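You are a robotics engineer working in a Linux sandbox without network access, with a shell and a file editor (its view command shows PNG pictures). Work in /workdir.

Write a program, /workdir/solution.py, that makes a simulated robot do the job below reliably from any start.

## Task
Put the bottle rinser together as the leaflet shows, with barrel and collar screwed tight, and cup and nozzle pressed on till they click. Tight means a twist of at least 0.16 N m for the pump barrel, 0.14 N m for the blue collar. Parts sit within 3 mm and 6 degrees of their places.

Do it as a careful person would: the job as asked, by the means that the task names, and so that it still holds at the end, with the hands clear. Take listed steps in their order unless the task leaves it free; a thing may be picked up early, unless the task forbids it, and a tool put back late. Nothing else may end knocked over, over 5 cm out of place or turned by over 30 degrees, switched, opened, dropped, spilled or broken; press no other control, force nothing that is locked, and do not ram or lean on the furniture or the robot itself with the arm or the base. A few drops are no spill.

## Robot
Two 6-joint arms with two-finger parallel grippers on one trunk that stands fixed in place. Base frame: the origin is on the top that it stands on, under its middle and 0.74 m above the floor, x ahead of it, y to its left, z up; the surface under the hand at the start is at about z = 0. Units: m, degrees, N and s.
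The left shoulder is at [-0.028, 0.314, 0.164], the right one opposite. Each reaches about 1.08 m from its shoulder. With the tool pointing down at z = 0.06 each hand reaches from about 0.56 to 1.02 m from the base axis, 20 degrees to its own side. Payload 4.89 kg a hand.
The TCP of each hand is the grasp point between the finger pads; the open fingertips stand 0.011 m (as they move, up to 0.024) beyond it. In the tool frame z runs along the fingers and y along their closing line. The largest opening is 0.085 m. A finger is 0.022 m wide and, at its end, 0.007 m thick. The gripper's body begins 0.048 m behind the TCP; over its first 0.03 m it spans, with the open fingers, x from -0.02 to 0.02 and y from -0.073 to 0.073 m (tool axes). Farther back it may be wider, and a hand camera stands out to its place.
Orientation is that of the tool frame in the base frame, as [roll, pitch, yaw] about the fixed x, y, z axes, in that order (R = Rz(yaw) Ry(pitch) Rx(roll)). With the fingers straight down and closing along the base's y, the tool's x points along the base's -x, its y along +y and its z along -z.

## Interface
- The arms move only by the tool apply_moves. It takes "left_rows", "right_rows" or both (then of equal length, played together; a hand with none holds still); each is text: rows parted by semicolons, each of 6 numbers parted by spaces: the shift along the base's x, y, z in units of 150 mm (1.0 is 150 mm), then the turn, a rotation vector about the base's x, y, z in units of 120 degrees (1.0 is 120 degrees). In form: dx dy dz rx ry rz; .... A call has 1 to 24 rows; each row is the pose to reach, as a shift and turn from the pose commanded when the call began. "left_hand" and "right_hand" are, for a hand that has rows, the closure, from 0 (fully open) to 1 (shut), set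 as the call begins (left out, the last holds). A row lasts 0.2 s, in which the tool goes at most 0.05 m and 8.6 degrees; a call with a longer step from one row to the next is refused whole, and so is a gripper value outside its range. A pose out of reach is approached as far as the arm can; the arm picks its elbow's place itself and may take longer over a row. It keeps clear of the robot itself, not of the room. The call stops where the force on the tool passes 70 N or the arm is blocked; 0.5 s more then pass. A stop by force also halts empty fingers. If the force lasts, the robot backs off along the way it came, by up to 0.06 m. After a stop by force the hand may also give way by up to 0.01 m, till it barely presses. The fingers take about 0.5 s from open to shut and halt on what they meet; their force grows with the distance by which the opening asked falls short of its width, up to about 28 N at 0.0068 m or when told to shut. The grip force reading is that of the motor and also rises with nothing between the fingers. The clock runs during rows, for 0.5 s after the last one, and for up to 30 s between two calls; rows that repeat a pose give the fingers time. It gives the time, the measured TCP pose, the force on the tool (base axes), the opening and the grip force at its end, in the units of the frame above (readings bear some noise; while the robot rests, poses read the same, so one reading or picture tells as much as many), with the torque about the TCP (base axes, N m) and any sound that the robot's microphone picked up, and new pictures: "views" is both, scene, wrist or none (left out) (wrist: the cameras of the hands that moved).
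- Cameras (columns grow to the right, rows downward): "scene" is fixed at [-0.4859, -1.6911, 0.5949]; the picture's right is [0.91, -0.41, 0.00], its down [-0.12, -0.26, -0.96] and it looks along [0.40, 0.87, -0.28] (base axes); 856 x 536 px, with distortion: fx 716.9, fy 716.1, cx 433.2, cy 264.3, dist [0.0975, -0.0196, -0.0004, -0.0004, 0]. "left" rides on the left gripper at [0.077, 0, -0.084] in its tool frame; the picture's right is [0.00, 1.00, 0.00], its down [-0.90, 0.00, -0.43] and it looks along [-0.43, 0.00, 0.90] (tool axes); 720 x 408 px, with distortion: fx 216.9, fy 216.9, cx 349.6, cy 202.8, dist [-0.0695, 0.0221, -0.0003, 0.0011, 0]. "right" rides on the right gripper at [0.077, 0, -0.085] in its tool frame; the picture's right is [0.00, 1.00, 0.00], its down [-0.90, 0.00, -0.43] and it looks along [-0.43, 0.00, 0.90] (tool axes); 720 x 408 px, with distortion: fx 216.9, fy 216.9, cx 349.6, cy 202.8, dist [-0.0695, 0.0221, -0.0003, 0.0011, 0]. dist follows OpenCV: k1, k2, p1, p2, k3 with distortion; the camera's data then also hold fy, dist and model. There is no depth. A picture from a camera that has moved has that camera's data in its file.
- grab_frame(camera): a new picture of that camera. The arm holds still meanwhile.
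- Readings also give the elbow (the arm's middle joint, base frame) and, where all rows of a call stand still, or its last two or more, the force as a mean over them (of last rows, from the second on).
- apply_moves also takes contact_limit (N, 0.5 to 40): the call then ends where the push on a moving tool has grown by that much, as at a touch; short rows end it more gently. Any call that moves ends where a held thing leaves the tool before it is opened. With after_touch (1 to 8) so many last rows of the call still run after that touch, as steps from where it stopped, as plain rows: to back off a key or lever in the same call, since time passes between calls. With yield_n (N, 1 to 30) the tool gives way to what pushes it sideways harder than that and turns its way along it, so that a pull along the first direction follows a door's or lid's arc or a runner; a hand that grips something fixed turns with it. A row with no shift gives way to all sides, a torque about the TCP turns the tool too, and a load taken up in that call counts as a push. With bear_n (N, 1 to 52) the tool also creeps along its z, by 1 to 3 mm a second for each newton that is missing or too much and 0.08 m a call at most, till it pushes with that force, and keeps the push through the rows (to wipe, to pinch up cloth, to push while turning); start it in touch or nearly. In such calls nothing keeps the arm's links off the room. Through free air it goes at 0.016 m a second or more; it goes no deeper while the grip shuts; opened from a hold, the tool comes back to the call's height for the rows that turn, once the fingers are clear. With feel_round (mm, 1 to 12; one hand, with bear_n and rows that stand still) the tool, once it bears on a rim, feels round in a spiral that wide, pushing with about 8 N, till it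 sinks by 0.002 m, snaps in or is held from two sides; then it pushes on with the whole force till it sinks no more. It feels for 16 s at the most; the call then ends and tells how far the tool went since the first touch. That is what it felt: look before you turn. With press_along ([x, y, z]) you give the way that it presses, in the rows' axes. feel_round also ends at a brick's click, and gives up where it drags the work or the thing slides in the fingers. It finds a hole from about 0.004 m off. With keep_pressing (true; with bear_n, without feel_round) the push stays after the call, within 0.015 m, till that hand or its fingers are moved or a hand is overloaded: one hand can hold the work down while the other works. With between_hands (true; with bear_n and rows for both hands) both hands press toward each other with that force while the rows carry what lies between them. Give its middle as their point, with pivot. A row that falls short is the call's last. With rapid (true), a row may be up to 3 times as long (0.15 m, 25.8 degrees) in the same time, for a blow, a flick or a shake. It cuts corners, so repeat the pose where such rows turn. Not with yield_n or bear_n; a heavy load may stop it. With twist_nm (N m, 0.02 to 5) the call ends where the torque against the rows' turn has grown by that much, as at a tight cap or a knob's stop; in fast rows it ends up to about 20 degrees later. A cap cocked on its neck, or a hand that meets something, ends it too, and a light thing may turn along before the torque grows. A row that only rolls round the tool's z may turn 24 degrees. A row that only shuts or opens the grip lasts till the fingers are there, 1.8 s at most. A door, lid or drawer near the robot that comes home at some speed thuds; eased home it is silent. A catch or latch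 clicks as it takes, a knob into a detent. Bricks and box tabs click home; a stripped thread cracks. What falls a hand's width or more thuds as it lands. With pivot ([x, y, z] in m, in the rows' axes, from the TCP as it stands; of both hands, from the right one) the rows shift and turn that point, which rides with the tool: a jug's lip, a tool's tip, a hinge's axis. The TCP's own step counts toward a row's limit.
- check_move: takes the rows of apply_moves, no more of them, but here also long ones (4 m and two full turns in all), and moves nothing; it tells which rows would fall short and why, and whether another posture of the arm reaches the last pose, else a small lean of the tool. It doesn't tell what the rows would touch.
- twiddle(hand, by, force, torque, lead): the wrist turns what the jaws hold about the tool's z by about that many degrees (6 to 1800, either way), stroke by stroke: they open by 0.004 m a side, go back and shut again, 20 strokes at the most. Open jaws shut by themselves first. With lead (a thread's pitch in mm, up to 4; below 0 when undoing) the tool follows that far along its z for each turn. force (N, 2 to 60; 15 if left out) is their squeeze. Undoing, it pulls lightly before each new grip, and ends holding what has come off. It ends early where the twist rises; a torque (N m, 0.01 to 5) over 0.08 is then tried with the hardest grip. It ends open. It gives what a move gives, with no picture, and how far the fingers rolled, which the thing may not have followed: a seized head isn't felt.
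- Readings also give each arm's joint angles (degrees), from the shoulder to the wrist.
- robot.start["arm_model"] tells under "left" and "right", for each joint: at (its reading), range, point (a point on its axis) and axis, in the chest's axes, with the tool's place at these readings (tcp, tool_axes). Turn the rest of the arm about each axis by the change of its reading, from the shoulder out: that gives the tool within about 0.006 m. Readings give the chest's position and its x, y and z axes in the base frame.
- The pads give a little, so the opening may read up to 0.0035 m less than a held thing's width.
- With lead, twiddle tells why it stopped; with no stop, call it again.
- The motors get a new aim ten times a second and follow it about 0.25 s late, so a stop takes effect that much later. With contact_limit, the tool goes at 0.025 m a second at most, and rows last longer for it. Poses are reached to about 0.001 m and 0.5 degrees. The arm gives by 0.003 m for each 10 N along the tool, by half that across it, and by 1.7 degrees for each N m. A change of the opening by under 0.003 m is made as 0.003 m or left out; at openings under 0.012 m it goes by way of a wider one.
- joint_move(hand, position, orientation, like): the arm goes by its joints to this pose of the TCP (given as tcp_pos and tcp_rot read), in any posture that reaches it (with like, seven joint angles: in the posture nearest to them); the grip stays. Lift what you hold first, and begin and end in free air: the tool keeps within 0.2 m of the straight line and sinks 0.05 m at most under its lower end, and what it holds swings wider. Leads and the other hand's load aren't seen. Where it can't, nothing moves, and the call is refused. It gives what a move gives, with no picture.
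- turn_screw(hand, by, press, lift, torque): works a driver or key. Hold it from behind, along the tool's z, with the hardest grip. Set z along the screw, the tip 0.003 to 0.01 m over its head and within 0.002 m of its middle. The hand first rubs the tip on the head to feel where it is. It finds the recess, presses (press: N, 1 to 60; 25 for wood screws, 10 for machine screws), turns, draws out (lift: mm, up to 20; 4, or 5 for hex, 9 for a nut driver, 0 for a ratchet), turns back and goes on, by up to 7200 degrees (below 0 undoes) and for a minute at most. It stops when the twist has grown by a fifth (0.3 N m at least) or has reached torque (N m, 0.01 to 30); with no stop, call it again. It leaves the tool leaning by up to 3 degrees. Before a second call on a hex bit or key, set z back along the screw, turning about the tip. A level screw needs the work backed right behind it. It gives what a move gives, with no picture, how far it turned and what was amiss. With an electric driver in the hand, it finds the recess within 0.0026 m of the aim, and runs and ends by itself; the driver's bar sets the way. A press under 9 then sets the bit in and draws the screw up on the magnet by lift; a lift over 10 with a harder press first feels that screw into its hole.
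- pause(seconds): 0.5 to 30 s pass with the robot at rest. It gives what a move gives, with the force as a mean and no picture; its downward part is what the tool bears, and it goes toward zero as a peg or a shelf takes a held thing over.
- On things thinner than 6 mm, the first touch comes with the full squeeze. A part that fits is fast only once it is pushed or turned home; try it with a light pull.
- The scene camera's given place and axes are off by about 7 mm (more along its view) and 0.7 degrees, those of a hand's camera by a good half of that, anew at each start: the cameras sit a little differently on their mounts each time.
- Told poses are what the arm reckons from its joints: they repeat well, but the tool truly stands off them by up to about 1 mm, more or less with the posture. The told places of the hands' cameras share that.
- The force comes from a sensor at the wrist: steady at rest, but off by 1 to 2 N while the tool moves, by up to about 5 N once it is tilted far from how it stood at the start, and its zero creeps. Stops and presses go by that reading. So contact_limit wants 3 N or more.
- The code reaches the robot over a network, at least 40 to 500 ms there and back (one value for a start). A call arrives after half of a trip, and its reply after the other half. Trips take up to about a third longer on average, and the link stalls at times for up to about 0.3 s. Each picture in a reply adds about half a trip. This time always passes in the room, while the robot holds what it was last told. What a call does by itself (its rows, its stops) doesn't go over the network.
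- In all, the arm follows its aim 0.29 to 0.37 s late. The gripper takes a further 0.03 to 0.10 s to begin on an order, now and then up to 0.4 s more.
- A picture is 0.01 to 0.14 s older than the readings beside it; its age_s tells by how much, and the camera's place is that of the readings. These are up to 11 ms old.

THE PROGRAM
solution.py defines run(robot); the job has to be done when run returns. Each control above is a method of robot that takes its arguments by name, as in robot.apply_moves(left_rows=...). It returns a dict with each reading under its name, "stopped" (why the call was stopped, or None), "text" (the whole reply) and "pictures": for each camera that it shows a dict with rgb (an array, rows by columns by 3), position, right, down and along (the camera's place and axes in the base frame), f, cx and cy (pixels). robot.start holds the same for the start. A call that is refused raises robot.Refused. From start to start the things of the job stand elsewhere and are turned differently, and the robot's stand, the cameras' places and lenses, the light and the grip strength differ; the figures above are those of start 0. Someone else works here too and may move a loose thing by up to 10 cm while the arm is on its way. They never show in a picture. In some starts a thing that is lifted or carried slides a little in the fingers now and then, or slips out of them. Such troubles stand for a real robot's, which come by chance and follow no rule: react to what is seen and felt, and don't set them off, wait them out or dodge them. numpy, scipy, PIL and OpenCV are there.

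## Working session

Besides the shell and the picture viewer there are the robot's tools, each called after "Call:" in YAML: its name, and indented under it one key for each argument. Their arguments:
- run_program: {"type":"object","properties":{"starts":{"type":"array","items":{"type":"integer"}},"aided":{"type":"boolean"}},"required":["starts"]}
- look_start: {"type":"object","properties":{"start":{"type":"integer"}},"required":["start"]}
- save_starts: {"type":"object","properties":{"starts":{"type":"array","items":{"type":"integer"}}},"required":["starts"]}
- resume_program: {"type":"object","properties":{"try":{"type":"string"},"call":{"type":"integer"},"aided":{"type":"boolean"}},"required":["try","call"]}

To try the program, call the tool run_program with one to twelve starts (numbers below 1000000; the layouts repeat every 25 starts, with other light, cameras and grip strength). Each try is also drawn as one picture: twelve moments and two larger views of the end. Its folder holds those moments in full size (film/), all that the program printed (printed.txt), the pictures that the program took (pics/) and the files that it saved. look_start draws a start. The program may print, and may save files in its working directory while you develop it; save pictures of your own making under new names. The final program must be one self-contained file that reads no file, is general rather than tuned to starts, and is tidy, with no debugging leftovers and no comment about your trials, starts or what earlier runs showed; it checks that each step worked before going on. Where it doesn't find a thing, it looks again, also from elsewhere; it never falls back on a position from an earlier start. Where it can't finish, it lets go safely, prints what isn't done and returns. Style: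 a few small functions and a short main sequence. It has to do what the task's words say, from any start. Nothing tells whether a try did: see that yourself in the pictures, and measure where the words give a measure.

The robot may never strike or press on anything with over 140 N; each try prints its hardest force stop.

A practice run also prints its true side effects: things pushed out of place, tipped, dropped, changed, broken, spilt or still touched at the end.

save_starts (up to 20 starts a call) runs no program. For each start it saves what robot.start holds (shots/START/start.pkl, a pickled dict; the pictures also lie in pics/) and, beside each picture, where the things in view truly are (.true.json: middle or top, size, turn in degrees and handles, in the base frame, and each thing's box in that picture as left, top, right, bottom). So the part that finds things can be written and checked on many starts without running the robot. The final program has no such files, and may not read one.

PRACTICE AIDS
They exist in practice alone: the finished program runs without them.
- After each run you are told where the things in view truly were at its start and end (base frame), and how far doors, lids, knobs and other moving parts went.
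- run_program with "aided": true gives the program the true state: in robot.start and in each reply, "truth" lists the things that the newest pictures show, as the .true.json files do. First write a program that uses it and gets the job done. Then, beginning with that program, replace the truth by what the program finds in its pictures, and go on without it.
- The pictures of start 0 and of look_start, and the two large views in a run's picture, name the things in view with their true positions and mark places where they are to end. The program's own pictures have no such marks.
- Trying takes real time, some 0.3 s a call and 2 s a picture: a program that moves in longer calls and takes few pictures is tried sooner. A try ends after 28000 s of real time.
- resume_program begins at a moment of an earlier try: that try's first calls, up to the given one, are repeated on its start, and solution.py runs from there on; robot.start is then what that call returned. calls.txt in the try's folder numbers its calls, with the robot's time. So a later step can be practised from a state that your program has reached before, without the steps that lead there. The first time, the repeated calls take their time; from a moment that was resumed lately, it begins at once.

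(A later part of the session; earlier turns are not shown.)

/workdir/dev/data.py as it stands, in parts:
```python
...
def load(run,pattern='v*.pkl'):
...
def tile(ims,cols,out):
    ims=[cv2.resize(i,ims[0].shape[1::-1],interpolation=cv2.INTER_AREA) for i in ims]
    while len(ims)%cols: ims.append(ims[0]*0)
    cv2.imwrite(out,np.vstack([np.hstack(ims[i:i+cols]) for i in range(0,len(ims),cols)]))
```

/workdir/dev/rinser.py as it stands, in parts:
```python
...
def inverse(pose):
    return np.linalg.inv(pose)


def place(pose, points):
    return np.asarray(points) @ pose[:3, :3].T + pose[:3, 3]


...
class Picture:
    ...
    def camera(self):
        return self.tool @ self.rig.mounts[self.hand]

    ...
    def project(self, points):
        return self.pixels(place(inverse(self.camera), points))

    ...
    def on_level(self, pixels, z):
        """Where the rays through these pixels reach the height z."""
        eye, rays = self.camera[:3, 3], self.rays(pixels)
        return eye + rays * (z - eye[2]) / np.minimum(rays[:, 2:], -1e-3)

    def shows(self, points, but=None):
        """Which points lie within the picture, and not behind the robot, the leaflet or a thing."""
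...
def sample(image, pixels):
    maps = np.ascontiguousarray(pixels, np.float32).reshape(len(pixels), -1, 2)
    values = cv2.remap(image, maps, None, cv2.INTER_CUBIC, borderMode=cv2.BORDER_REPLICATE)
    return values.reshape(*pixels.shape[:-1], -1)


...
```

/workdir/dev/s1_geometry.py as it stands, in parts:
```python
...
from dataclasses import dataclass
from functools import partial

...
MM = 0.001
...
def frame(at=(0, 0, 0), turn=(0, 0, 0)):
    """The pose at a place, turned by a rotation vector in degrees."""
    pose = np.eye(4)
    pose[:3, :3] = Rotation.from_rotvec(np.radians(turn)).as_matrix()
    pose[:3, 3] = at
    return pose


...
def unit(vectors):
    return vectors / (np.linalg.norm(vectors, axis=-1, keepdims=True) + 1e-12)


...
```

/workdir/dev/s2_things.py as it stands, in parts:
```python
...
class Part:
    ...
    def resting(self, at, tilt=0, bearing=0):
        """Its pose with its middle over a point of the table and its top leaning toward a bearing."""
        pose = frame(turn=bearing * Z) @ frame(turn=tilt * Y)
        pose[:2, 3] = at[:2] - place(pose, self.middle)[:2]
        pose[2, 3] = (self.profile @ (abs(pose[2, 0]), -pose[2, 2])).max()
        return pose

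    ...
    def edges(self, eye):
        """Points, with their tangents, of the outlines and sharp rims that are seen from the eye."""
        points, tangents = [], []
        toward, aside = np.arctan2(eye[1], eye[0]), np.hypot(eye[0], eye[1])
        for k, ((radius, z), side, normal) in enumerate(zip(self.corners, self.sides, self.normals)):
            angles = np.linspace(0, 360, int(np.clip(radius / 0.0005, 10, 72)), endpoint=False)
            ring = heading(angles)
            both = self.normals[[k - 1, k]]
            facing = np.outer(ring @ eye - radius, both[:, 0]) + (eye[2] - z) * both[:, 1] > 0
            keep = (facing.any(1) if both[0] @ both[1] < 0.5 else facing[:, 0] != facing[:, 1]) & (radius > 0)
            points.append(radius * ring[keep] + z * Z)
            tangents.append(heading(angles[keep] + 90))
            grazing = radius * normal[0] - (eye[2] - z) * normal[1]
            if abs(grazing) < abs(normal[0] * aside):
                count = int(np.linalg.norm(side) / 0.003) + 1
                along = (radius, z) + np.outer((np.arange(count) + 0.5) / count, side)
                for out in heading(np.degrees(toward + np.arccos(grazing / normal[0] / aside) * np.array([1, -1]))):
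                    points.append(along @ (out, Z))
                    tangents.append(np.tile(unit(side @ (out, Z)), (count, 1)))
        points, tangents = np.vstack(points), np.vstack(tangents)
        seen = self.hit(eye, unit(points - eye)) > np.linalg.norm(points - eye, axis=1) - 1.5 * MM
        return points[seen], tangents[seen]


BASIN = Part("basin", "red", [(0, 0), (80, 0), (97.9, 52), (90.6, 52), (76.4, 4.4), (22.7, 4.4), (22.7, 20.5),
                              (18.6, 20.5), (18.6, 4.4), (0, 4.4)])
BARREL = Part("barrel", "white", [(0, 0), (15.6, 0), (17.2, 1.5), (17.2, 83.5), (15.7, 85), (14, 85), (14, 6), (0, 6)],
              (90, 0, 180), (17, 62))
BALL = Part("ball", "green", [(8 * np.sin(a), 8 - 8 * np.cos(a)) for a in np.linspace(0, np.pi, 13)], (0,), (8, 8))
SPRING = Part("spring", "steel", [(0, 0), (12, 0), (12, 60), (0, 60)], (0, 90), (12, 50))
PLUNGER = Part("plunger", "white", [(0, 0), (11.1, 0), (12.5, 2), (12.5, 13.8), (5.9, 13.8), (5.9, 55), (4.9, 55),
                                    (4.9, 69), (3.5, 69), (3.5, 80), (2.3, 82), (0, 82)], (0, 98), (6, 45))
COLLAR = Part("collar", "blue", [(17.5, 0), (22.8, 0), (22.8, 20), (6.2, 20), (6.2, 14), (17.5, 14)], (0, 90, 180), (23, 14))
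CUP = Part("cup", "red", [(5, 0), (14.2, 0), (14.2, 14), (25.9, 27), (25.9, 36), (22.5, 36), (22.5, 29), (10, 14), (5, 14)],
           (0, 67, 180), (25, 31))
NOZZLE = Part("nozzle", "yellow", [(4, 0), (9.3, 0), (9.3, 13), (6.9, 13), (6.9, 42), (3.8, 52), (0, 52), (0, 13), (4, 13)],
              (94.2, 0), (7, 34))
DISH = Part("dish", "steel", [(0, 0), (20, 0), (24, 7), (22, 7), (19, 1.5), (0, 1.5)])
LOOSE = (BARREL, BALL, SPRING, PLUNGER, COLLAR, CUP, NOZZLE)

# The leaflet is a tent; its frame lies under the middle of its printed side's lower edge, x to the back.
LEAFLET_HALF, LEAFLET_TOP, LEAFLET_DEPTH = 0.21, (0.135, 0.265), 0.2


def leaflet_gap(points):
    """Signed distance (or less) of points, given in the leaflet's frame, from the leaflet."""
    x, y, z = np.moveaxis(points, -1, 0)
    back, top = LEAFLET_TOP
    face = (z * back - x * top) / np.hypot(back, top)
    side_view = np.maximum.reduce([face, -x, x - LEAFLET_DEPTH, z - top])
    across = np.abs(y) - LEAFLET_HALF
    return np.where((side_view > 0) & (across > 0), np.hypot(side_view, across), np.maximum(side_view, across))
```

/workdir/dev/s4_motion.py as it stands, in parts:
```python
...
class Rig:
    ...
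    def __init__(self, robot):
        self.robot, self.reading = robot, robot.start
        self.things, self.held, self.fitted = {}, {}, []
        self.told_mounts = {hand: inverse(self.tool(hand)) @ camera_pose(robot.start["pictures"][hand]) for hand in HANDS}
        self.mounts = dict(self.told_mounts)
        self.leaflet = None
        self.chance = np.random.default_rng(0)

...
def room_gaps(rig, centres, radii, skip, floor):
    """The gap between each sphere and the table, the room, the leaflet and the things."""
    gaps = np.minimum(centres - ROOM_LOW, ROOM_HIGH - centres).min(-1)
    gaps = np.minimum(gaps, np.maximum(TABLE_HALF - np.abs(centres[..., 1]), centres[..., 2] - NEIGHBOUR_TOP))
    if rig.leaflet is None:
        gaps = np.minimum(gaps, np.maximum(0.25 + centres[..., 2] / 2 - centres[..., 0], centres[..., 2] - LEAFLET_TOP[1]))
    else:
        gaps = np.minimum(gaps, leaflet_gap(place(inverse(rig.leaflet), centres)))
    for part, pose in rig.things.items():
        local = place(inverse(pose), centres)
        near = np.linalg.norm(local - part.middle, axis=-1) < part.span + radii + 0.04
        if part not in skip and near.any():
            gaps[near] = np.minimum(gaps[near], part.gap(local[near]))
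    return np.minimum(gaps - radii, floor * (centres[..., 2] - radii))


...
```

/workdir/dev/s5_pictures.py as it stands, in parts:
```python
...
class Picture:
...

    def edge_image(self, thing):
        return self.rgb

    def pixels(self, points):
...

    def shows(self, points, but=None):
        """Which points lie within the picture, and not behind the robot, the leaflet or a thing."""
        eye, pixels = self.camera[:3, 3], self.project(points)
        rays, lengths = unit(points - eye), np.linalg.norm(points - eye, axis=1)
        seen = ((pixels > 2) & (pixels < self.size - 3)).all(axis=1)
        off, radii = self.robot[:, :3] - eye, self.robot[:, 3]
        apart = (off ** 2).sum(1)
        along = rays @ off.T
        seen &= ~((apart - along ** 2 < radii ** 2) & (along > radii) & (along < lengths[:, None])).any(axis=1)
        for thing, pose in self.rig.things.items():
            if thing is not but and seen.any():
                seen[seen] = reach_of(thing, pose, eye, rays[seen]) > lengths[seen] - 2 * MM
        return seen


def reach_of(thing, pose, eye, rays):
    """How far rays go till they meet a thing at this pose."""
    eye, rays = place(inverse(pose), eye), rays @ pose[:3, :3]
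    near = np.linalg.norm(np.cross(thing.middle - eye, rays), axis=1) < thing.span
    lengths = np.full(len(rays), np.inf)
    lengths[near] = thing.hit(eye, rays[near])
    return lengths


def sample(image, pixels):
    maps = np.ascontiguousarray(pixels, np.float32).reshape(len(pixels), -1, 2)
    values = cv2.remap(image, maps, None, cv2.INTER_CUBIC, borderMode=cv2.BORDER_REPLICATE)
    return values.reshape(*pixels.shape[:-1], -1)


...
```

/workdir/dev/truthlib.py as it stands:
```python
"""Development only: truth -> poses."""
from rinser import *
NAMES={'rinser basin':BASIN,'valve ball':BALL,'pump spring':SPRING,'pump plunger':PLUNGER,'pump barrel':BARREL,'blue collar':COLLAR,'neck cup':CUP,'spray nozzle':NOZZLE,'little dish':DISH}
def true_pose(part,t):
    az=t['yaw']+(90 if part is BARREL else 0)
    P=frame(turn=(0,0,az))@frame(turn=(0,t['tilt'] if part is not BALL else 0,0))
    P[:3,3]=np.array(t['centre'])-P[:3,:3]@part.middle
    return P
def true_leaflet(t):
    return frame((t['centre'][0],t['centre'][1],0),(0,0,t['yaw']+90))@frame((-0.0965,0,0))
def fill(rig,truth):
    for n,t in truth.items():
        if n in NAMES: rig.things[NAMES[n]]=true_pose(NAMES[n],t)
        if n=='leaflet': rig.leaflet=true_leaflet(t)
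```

View /tmp/a.png

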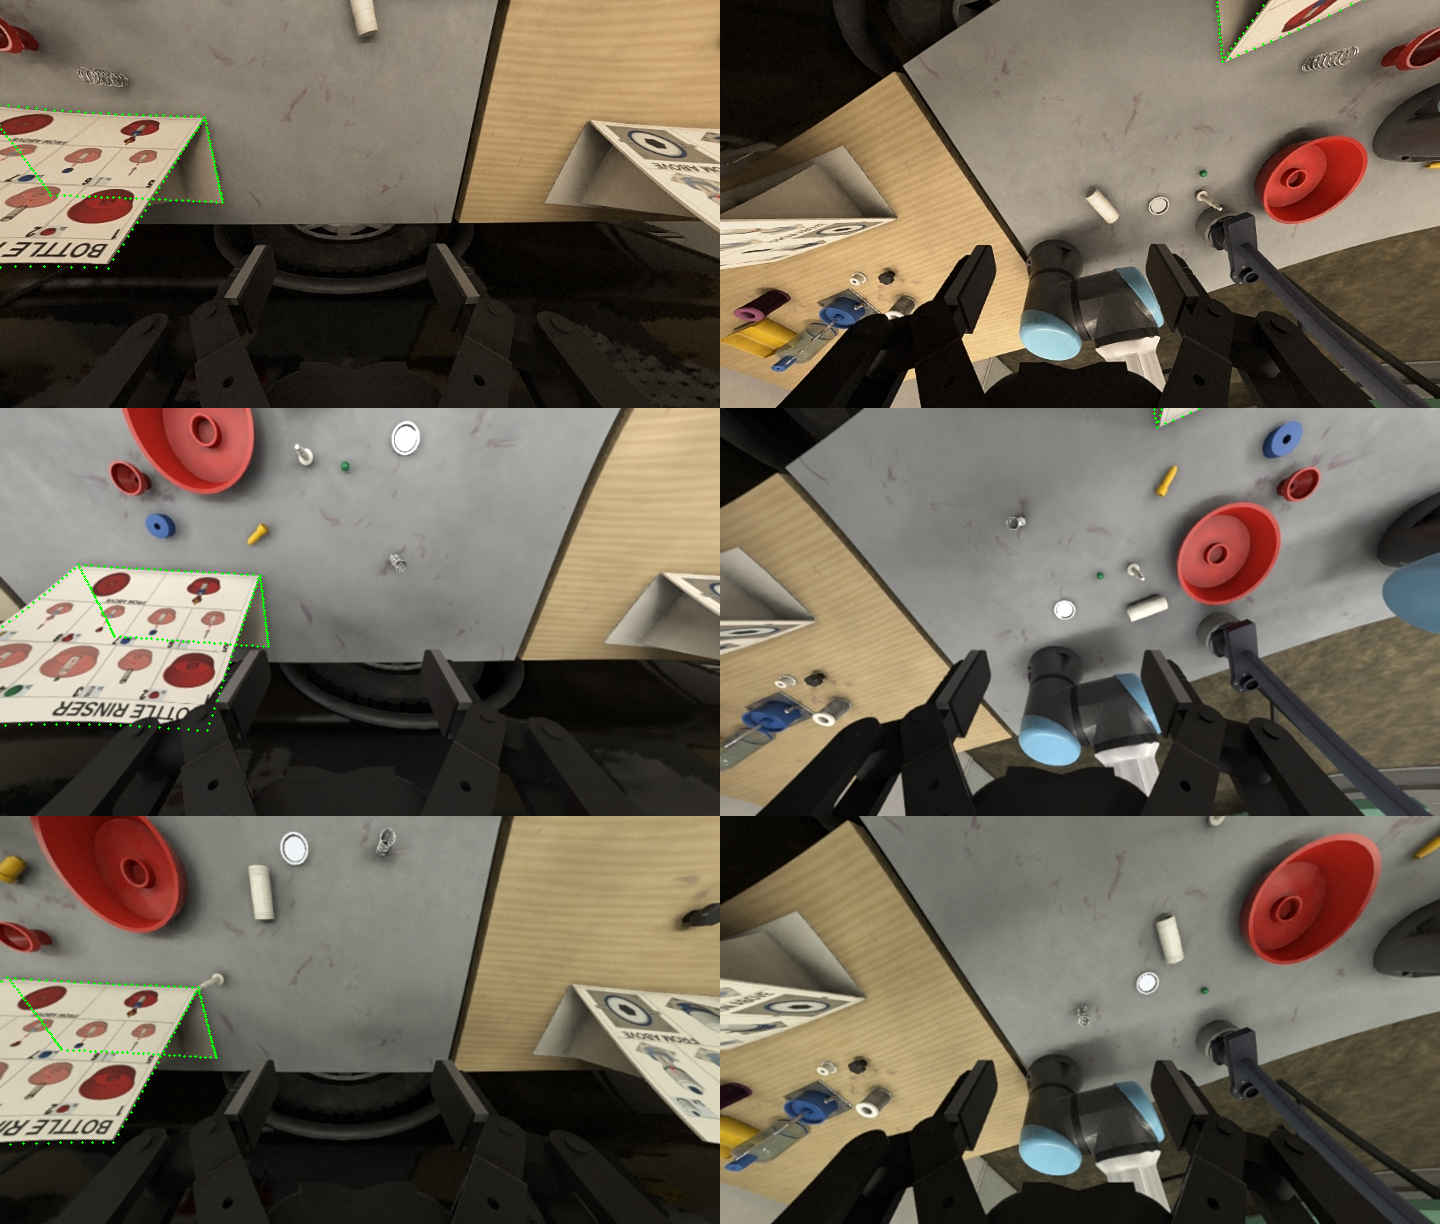

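```bash
cd /workdir/dev; cat > /tmp/ev.py <<'E'
import sys; sys.path.insert(0,'/workdir/dev')
from data import *
import time
B=pickle.load(open('/workdir/dev/bundle.pkl','rb'))
def background(rgb,ok):
    small=np.log(cv2.resize(rgb,None,fx=.25,fy=.25,interpolation=cv2.INTER_AREA)+8)
    ok=ok&(np.ptp(small,axis=2)<.4)
    bg=np.median(small[ok],axis=0) if ok.any() else small.mean((0,1))
    for sig,tol in ((20,.4),(10,.2),(6,.12),(6,.1)):
        off=small-bg; m=off.mean(2,keepdims=True)
        w=(ok*np.exp(-(m[...,0]/tol)**2-((off-m)**2).sum(2)/(tol/3)**2)).astype(np.float32)[...,None]
        bg=bg+cv2.GaussianBlur((w*off).astype(np.float32),(0,0),sig)/(cv2.GaussianBlur(w,(0,0),sig)[...,None]+.02)
    return cv2.resize(bg.astype(np.float32),rgb.shape[1::-1])
if __name__=='__main__':
  D={}
  for run in B:
    h,m,st=B[run]; rig,pics=load(run); rig.mounts[h]=m; tr=pics[-1].truth
    things={NAMES[n]:(NAMES[n].resting(st[NAMES[n].name][:2],NAMES[n].tilts[0],st[NAMES[n].name][2]) if NAMES[n].name in st else true_pose(NAMES[n],t)) for n,t in tr.items() if n in NAMES}
    L=true_leaflet(tr['leaflet'])
    for p in pics:
        if p.hand!=h or p.tag=='': continue
        rig.things={}
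        g=np.stack(np.meshgrid(np.arange(180)*4+1.5,np.arange(102)*4+1.5),-1).reshape(-1,2); w=p.on_level(g,0)
        ok=(p.shows(w)&(np.abs(w[:,0]-.25)<.37)&(np.abs(w[:,1])<.5)).reshape(102,180)
        Lg=np.log(p.rgb+8)-background(p.rgb,ok)
        lum=np.log(p.rgb.mean(2)+8); band=cv2.GaussianBlur(lum,(0,0),.5)-cv2.GaussianBlur(lum,(0,0),1.6); en=cv2.GaussianBlur(np.abs(band),(0,0),1.5)
        base=np.median(en[2::4,2::4][ok]) if ok.any() else 1
        F=np.dstack([Lg,en,np.full(en.shape,base)])
        rig.things=things; eye=p.camera[:3,3]
        def leaf_hidden(w): return (leaflet_gap(place(inverse(L),w[:,None]+np.linspace(0,1,40)[:,None]*(eye-w[:,None])))<.01).any(1)
        rng=np.random.default_rng(0)
        for part,P in things.items():
            pts=rng.uniform((-part.radius,-part.radius,0),(part.radius,part.radius,part.height),(300,3))
            pts=pts[part.gap(pts)<-(.0012 if part is not DISH else 0)][:30]; w=place(P,pts)
            if len(w)==0: continue
            w=w[p.shows(w,but=part)&~leaf_hidden(w)]
            if len(w): D.setdefault(part.name,[]).append(sample(F[...,:3].copy(),p.project(w)[None])[0]); D.setdefault(part.name+'E',[]).append(sample(F[...,3:].astype(np.float32).copy(),p.project(w)[None])[0])
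        w=rng.uniform((-.1,-.5,0),(.6,.5,0),(300,3)); w=w[p.shows(w)&~leaf_hidden(w)]
        if len(w): D.setdefault('table',[]).append(sample(F[...,:3].copy(),p.project(w)[None])[0]); D.setdefault('tableE',[]).append(sample(F[...,3:].astype(np.float32).copy(),p.project(w)[None])[0])
        w=place(L,np.array([(.153*a,b,.265*a) for a,b in rng.uniform((.02,-.2),(.98,.2),(100,2))])); w=w[p.shows(w)]
        if len(w): D.setdefault('leaf',[]).append(sample(F[...,:3].copy(),p.project(w)[None])[0]); D.setdefault('leafE',[]).append(sample(F[...,3:].astype(np.float32).copy(),p.project(w)[None])[0])
  q=lambda a:' '.join('%5.2f'%v for v in np.percentile(a,(2,15,50,85,98)))
  for n in D:
    if n.endswith('E'): continue
    a=np.vstack(D[n]); e=np.vstack(D[n+'E'])
    print('%-8s lum'%n,q(a.mean(1)),'| r-g',q(a[:,0]-a[:,1]),'| g-b',q(a[:,1]-a[:,2]),'| en*100',q(e[:,0]*100),'| rel',q(e[:,0]/e[:,1]))
E
python /tmp/ev.py
```

```text
spring   lum -0.97 -0.43 -0.12  0.09  0.32 | r-g -0.01 -0.00  0.01  0.02  0.06 | g-b -0.03 -0.01  0.00  0.01  0.04 | en*100  2.33  4.09  7.29 12.09 20.40 | rel  6.50 11.16 18.71 33.93 61.19
barrel   lum -0.77 -0.07  0.38  0.53  0.63 | r-g -0.03  0.02  0.03  0.03  0.05 | g-b -0.02  0.04  0.05  0.06  0.08 | en*100  0.26  0.75  2.79  6.51 15.15 | rel  0.68  2.06  7.73 18.54 44.80
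cup      lum -1.70 -1.35 -0.95 -0.51 -0.15 | r-g  0.30  0.70  0.96  1.13  1.48 | g-b  0.00  0.03  0.07  0.12  0.19 | en*100  1.31  3.19  6.90 11.75 18.14 | rel  3.21  8.01 18.82 34.67 56.03
table    lum -1.23 -0.13 -0.00  0.02  0.06 | r-g -0.01 -0.01  0.00  0.01  0.09 | g-b -0.02 -0.01  0.00  0.01  0.18 | en*100  0.13  0.21  0.36  1.19 10.90 | rel  0.48  0.66  0.96  3.18 29.25
leaf     lum -1.36 -0.35  0.30  0.45  0.53 | r-g -0.02  0.01  0.03  0.24  0.95 | g-b -0.01  0.02  0.04  0.05  0.09 | en*100  0.11  0.21  1.82  9.04 18.77 | rel  0.33  0.54  4.94 24.82 54.23
basin    lum -1.70 -1.42 -1.00 -0.41  0.00 | r-g  0.14  0.67  1.38  1.57  1.71 | g-b  0.01  0.04  0.17  0.24  0.30 | en*100  0.25  0.56  1.73  5.52 10.47 | rel  0.76  1.60  4.54 15.31 30.08
plunger  lum -0.68 -0.12  0.17  0.35  0.47 | r-g  0.01  0.02  0.03  0.04  0.05 | g-b  0.03  0.04  0.06  0.07  0.09 | en*100  0.65  1.73  4.05  7.53 12.52 | rel  1.69  4.54 11.07 21.59 36.60
dish     lum -1.03 -0.35  0.18  0.56  0.78 | r-g -0.03 -0.01  0.01  0.02  0.05 | g-b -0.08 -0.02  0.00  0.02  0.05 | en*100  0.22  1.61  5.65 12.07 19.44 | rel  0.63  4.21 16.10 33.24 55.62
ball     lum -1.27 -0.91 -0.61 -0.37 -0.20 | r-g -1.03 -0.85 -0.64 -0.47 -0.29 | g-b  0.19  0.28  0.36  0.44  0.48 | en*100  2.63  5.03  7.70 10.55 14.44 | rel  6.60 13.32 21.22 32.30 46.95
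nozzle   lum -1.17 -0.49 -0.10  0.06  0.17 | r-g  0.16  0.20  0.22  0.25  0.28 | g-b  0.59  0.79  1.01  1.24  1.45 | en*100  0.67  1.69  4.14  7.15 16.00 | rel  1.65  4.43 11.42 21.24 43.20
collar   lum -1.48 -0.73 -0.31 -0.11  0.15 | r-g -0.55 -0.46 -0.30 -0.19  0.04 | g-b -0.53 -0.50 -0.41 -0.33  0.03 | en*100  0.26  0.69  2.85  8.34 14.95 | rel  0.84  2.00  8.20 23.93 43.82
```

```bash
cd /workdir/dev; python - <<'E'
s=open('s2_things.py').read()
# leaflet as a thing
a=s.index("# The leaflet is a tent")
s=s[:a].rstrip()+"\n"
s=s.replace('''LOOSE = (BARREL, BALL, SPRING, PLUNGER, COLLAR, CUP, NOZZLE)''','''LEAFLET = Tent("leaflet", "paper", [(0, 0), (240, 0), (240, 265), (0, 265)])
LOOSE = (BARREL, BALL, SPRING, PLUNGER, COLLAR, CUP, NOZZLE)
THINGS = (LEAFLET, BASIN, CUP, COLLAR, NOZZLE, BALL, BARREL, PLUNGER, DISH, SPRING)  # plainest to see first''')
s=s.replace('''        return points[seen], tangents[seen]

''','''        return points[seen], tangents[seen]

    def postures(self):
        """The (tilt, bearing) pairs in which it may be found."""
        return [(tilt, bearing) for tilt in self.tilts for bearing in (range(0, 360, 15) if tilt % 180 else [0])]

    def probes(self, tilt):
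        """Points within it, and points just beside it as it rests at this tilt."""
        cloud = self.middle + np.random.default_rng(0).uniform(-1, 1, (12000, 3)) * (self.span + 8 * MM)
        gaps, pose = self.gap(cloud), self.resting(np.zeros(2), tilt)
        beside = cloud[(gaps > 3 * MM) & (gaps < 8 * MM) & (place(pose, cloud)[:, 2] > 0)]
        above = place(inverse(pose), 3 * Z)
        beside = beside[np.isinf(self.hit(above, unit(beside - above))) & (np.hypot(*place(pose, beside).T[:2]) > 8 * MM)]
        return cloud[gaps < 0][:24] * (0.75, 0.75, 1), beside[:24]


class Tent(Part):
    """The leaflet: a board that leans back along its own x, on a prop."""
    TOP_LEFT, DEPTH = np.array([0.0765, 0.21, 0.265]), 0.1165
    FACES, OFFSETS = np.array([(-0.866, 0, 0.5), -X, X, Y, -Y, Z]), np.array([0.0663, 0.0765, 0.12, 0.21, 0.21, 0.265])

    def on_board(self, across, up):
        return self.middle + np.outer(across, (0, 0.21, 0)) + np.outer(up, (0.0765, 0, 0.1325))

    def gap(self, points):
        beyond = points @ self.FACES.T - self.OFFSETS
        side_view, across = beyond[..., [0, 1, 2, 5]].max(-1), beyond[..., 3:5].max(-1)
        return np.where(np.minimum(side_view, across) > 0, np.hypot(side_view, across), np.maximum(side_view, across))

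    def hit(self, eye, rays):
        slopes = rays @ self.FACES.T + 1e-12
        lengths = (self.OFFSETS - self.FACES @ eye) / slopes
        enters, leaves = np.where(slopes < 0, lengths, 0).max(1), np.where(slopes > 0, lengths, np.inf).min(1)
        return np.where((enters < leaves) & (enters > 0), enters, np.inf)

    def border(self, scale, count):
        run, end = np.linspace(-0.9, 0.9, count), np.full(count, scale)
        return self.on_board(np.r_[run, run, end, -end], np.r_[end, -end, run, run])

    def edges(self, eye):
        return self.border(1, 20), np.repeat([Y, Y, *unit(self.on_board([0, 0], [1, 1]) - self.middle)], 20, axis=0)

    def postures(self):
        return [(0, bearing) for bearing in range(-48, 49, 4)]

    def probes(self, tilt):
        return self.border(0.92, 6), self.border(1.08, 6)

''')
s=s.replace("    TOP_LEFT, DEPTH = np.array([0.0765, 0.21, 0.265]), 0.1165\n","")
open('s2_things.py','w').write(s)

s=open('s4_motion.py').read()
s=s.replace("        self.leaflet = None\n","")
s=s.replace('''    if rig.leaflet is None:
        gaps = np.minimum(gaps, np.maximum(0.25 + centres[..., 2] / 2 - centres[..., 0], centres[..., 2] - LEAFLET_TOP[1]))
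    else:
        gaps = np.minimum(gaps, leaflet_gap(place(inverse(rig.leaflet), centres)))
''','''    if LEAFLET not in rig.things:
        gaps = np.minimum(gaps, np.maximum(0.25 + centres[..., 2] / 2 - centres[..., 0], centres[..., 2] - LEAFLET.height))
''')
open('s4_motion.py','w').write(s)
s=open('truthlib.py').read()
s=s.replace("@frame((-0.0965,0,0))","@frame((-0.02,0,0))").replace("rig.leaflet=true_leaflet(t)","rig.things[LEAFLET]=true_leaflet(t)")
open('truthlib.py','w').write(s)

s=open('s5_pictures.py').read()
s=s.replace('''    def edge_image(self, thing):
        return self.rgb
''','''    @cached_property
    def ground(self):
        """For every fourth pixel, the point of the table's plane there, and whether the robot leaves it in view."""
        columns, rows = np.meshgrid(*[np.arange(1.5, size, 4) for size in self.size])
        points = self.on_level(np.stack([columns, rows], axis=-1), 0)
        return points, ~self.behind_robot(points).reshape(rows.shape)

    @cached_property
    def colours(self):
        """For each colour, an image of how much (0 to 1) each pixel has it."""
        points, in_view = self.ground
        on_table = in_view & (np.abs(points - (0.25, 0, 0)) < (0.37, 0.5, 0.01)).all(axis=1).reshape(in_view.shape)
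        return colour_images(np.log(self.rgb + 8), on_table)

    def evidence(self, thing):
        """The image of a thing's colour; NaN where the robot or another thing is in the way."""
        points, in_view = self.ground
        clear = in_view & ~self.behind_things(points, thing).reshape(in_view.shape)
        clear = cv2.resize(cv2.erode(clear.astype(np.uint8), np.ones((3, 3))), tuple(self.size))
        return np.where(clear, self.colours[thing.colour], np.float32("nan"))

    def edge_image(self, thing):
        return self.rgb
''')
a=s.index("    def shows("); b=s.index("def reach_of")
s=s[:a]+'''    def behind_robot(self, points):
        eye, radii = self.camera[:3, 3], self.robot[:, 3]
        off = self.robot[:, :3] - eye
        along = unit(points - eye) @ off.T
        crossed = (along ** 2 > (off ** 2).sum(axis=1) - radii ** 2) & (along > radii)
        return (crossed & (along < np.linalg.norm(points - eye, axis=1)[:, None])).any(axis=1)

    def behind_things(self, points, but):
        eye = self.camera[:3, 3]
        rays, nearest = unit(points - eye), np.full(len(points), np.inf)
        for thing, pose in self.rig.things.items():
            if thing is not but:
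                nearest = np.minimum(nearest, reach_of(thing, pose, eye, rays))
        return nearest < np.linalg.norm(points - eye, axis=1) - MM

    def shows(self, points, but=None):
        """Which points lie within the picture, and not behind the robot or a thing."""
        pixels = self.project(points)
        within = ((pixels > 2) & (pixels < self.size - 3)).all(axis=1)
        return within & ~self.behind_robot(points) & ~self.behind_things(points, but)


def blur(image, sigma):
    return cv2.GaussianBlur(image.astype(np.float32), (0, 0), sigma).reshape(image.shape)


def ramp(values, low, high):
    return np.clip((values - low) / (high - low), 0, 1)


def colour_images(logs, on_table):
    """Sorts pixels into colours by how they differ from the bare table around them."""
    small = cv2.resize(logs, on_table.shape[::-1], interpolation=cv2.INTER_AREA)
    grey = on_table & (np.ptp(small, axis=2) < 0.4)
    grey |= not grey.any()
    table = np.median(small[grey], axis=0)
    for sigma, tolerance in ((20, 0.4), (10, 0.2), (6, 0.12), (6, 0.1)):
        off = small - table
        weight = (grey * np.exp(-(off.mean(axis=2) ** 2 + 27 * off.var(axis=2)) / tolerance ** 2))[..., None]
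        table = table + blur(weight * off, sigma) / (blur(weight, sigma) + 0.02)
    off = logs - cv2.resize(table, logs.shape[1::-1])
    light, redder, yellower = off.mean(axis=2), off[..., 0] - off[..., 1], off[..., 1] - off[..., 2]
    grain = blur(np.abs(blur(light, 0.5) - blur(light, 1.6)), 1.2)
    pale = ramp(np.abs(redder) + np.abs(yellower), 0.24, 0.16)
    colours = {"red": ramp(redder, 0.15, 0.45) * ramp(yellower, 0.6, 0.4),
               "green": ramp(-redder, 0.1, 0.3) * ramp(yellower, 0, 0.1),
               "blue": ramp(-yellower, 0.08, 0.25) * ramp(-redder, 0, 0.1),
               "yellow": ramp(yellower, 0.35, 0.65),
               "white": ramp(yellower + 0.06 * np.clip(light, 0, 0.5), 0.02, 0.05) * pale,
               "steel": ramp(grain / np.median(grain[2::4, 2::4][grey]), 4, 9) * pale}
    return dict(colours, paper=np.maximum(colours["white"], colours["red"]) * ramp(light + redder, 0, 0.15))


'''+s[b:]
s+='''

def seen_share(pictures, images, points):
    """The mean evidence at each row of points (n, k, 3), taken as less where few pictures show them."""
    values = np.array([sample(image, picture.project(points), np.nan) for picture, image in zip(pictures, images)])
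    seen = ~np.isnan(values)
    return np.where(seen, values, 0).sum(axis=(0, 2, 3)) / (seen.sum(axis=(0, 2, 3)) + 0.15 * points.shape[1])


def guesses(thing, pictures, places):
    """For each tilt, the resting pose at which a thing best covers its colour, and the contrast there."""
    images, best = [picture.evidence(thing) for picture in pictures], {}
    for tilt in thing.tilts:
        middles = places + place(thing.resting(np.zeros(2), tilt), thing.middle)
        votes = np.concatenate([seen_share(pictures, images, some[:, None]) for some in np.array_split(middles, 8)])
        likely, probes = places[np.argsort(-votes)[:400]], thing.probes(tilt)
        for bearing in thing.bearings(tilt):
            pose = thing.resting(np.zeros(2), tilt, bearing)
            within, beside = (seen_share(pictures, images, likely[:, None] + place(pose, points)) for points in probes)
            k = np.argmax(within - beside)
            best[tilt] = max(best.get(tilt, (-1,)), (within[k] - beside[k], tuple(likely[k]), bearing))
    return best
'''
s=s.replace('''def sample(image, pixels):
    maps = np.ascontiguousarray(pixels, np.float32).reshape(len(pixels), -1, 2)
    values = cv2.remap(image, maps, None, cv2.INTER_CUBIC, borderMode=cv2.BORDER_REPLICATE)
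''','''def sample(image, pixels, outside=0.0):
    maps = np.ascontiguousarray(pixels, np.float32).reshape(len(pixels), -1, 2)
    values = cv2.remap(image, maps, None, cv2.INTER_CUBIC, borderValue=outside)
''')
open('s5_pictures.py','w').write(s)
s=open('s2_things.py').read()
s=s.replace('''    def postures(self):
        """The (tilt, bearing) pairs in which it may be found."""
        return [(tilt, bearing) for tilt in self.tilts for bearing in (range(0, 360, 15) if tilt % 180 else [0])]
''','''    def bearings(self, tilt):
        return range(0, 360, 15) if tilt % 180 else [0]
''').replace('''    def postures(self):
        return [(0, bearing) for bearing in range(-48, 49, 4)]
''','''    def bearings(self, tilt):
        return range(-48, 49, 4)
''')
open('s2_things.py','w').write(s)
s=open('s1_geometry.py').read()
s=s.replace("from functools import partial","from functools import cached_property, partial")
open('s1_geometry.py','w').write(s)
E
./build.sh; cat > /tmp/v.py <<'E'
import sys; sys.path.insert(0,'/workdir/dev')
from data import *
import time
rig,pics=load(sys.argv[1])
ims=[]
for p in [p for p in pics if p.tag.startswith('survey')][int(sys.argv[2])::2][:4]:
    t=time.time(); c=p.colours; e=p.evidence(BASIN); print(time.time()-t)
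    im=np.dstack([c['blue']+c['white'],c['green']+c['yellow']+c['white']+.0*c['steel'],c['red']+c['yellow']+c['white']]).clip(0,1)
    im[np.isnan(e)]=(.25,0,.25)
    ims+=[p.raw[:,:,::-1],(im*255).astype(np.uint8),(np.dstack([c['paper'],c['steel'],c['steel']])*255).astype(np.uint8)]
tile(ims,3,'/tmp/a.png')
E
python /tmp/v.py 013_start25 1
```

```text
0.1307837963104248
0.06030559539794922
0.05178427696228027
0.05047798156738281
```

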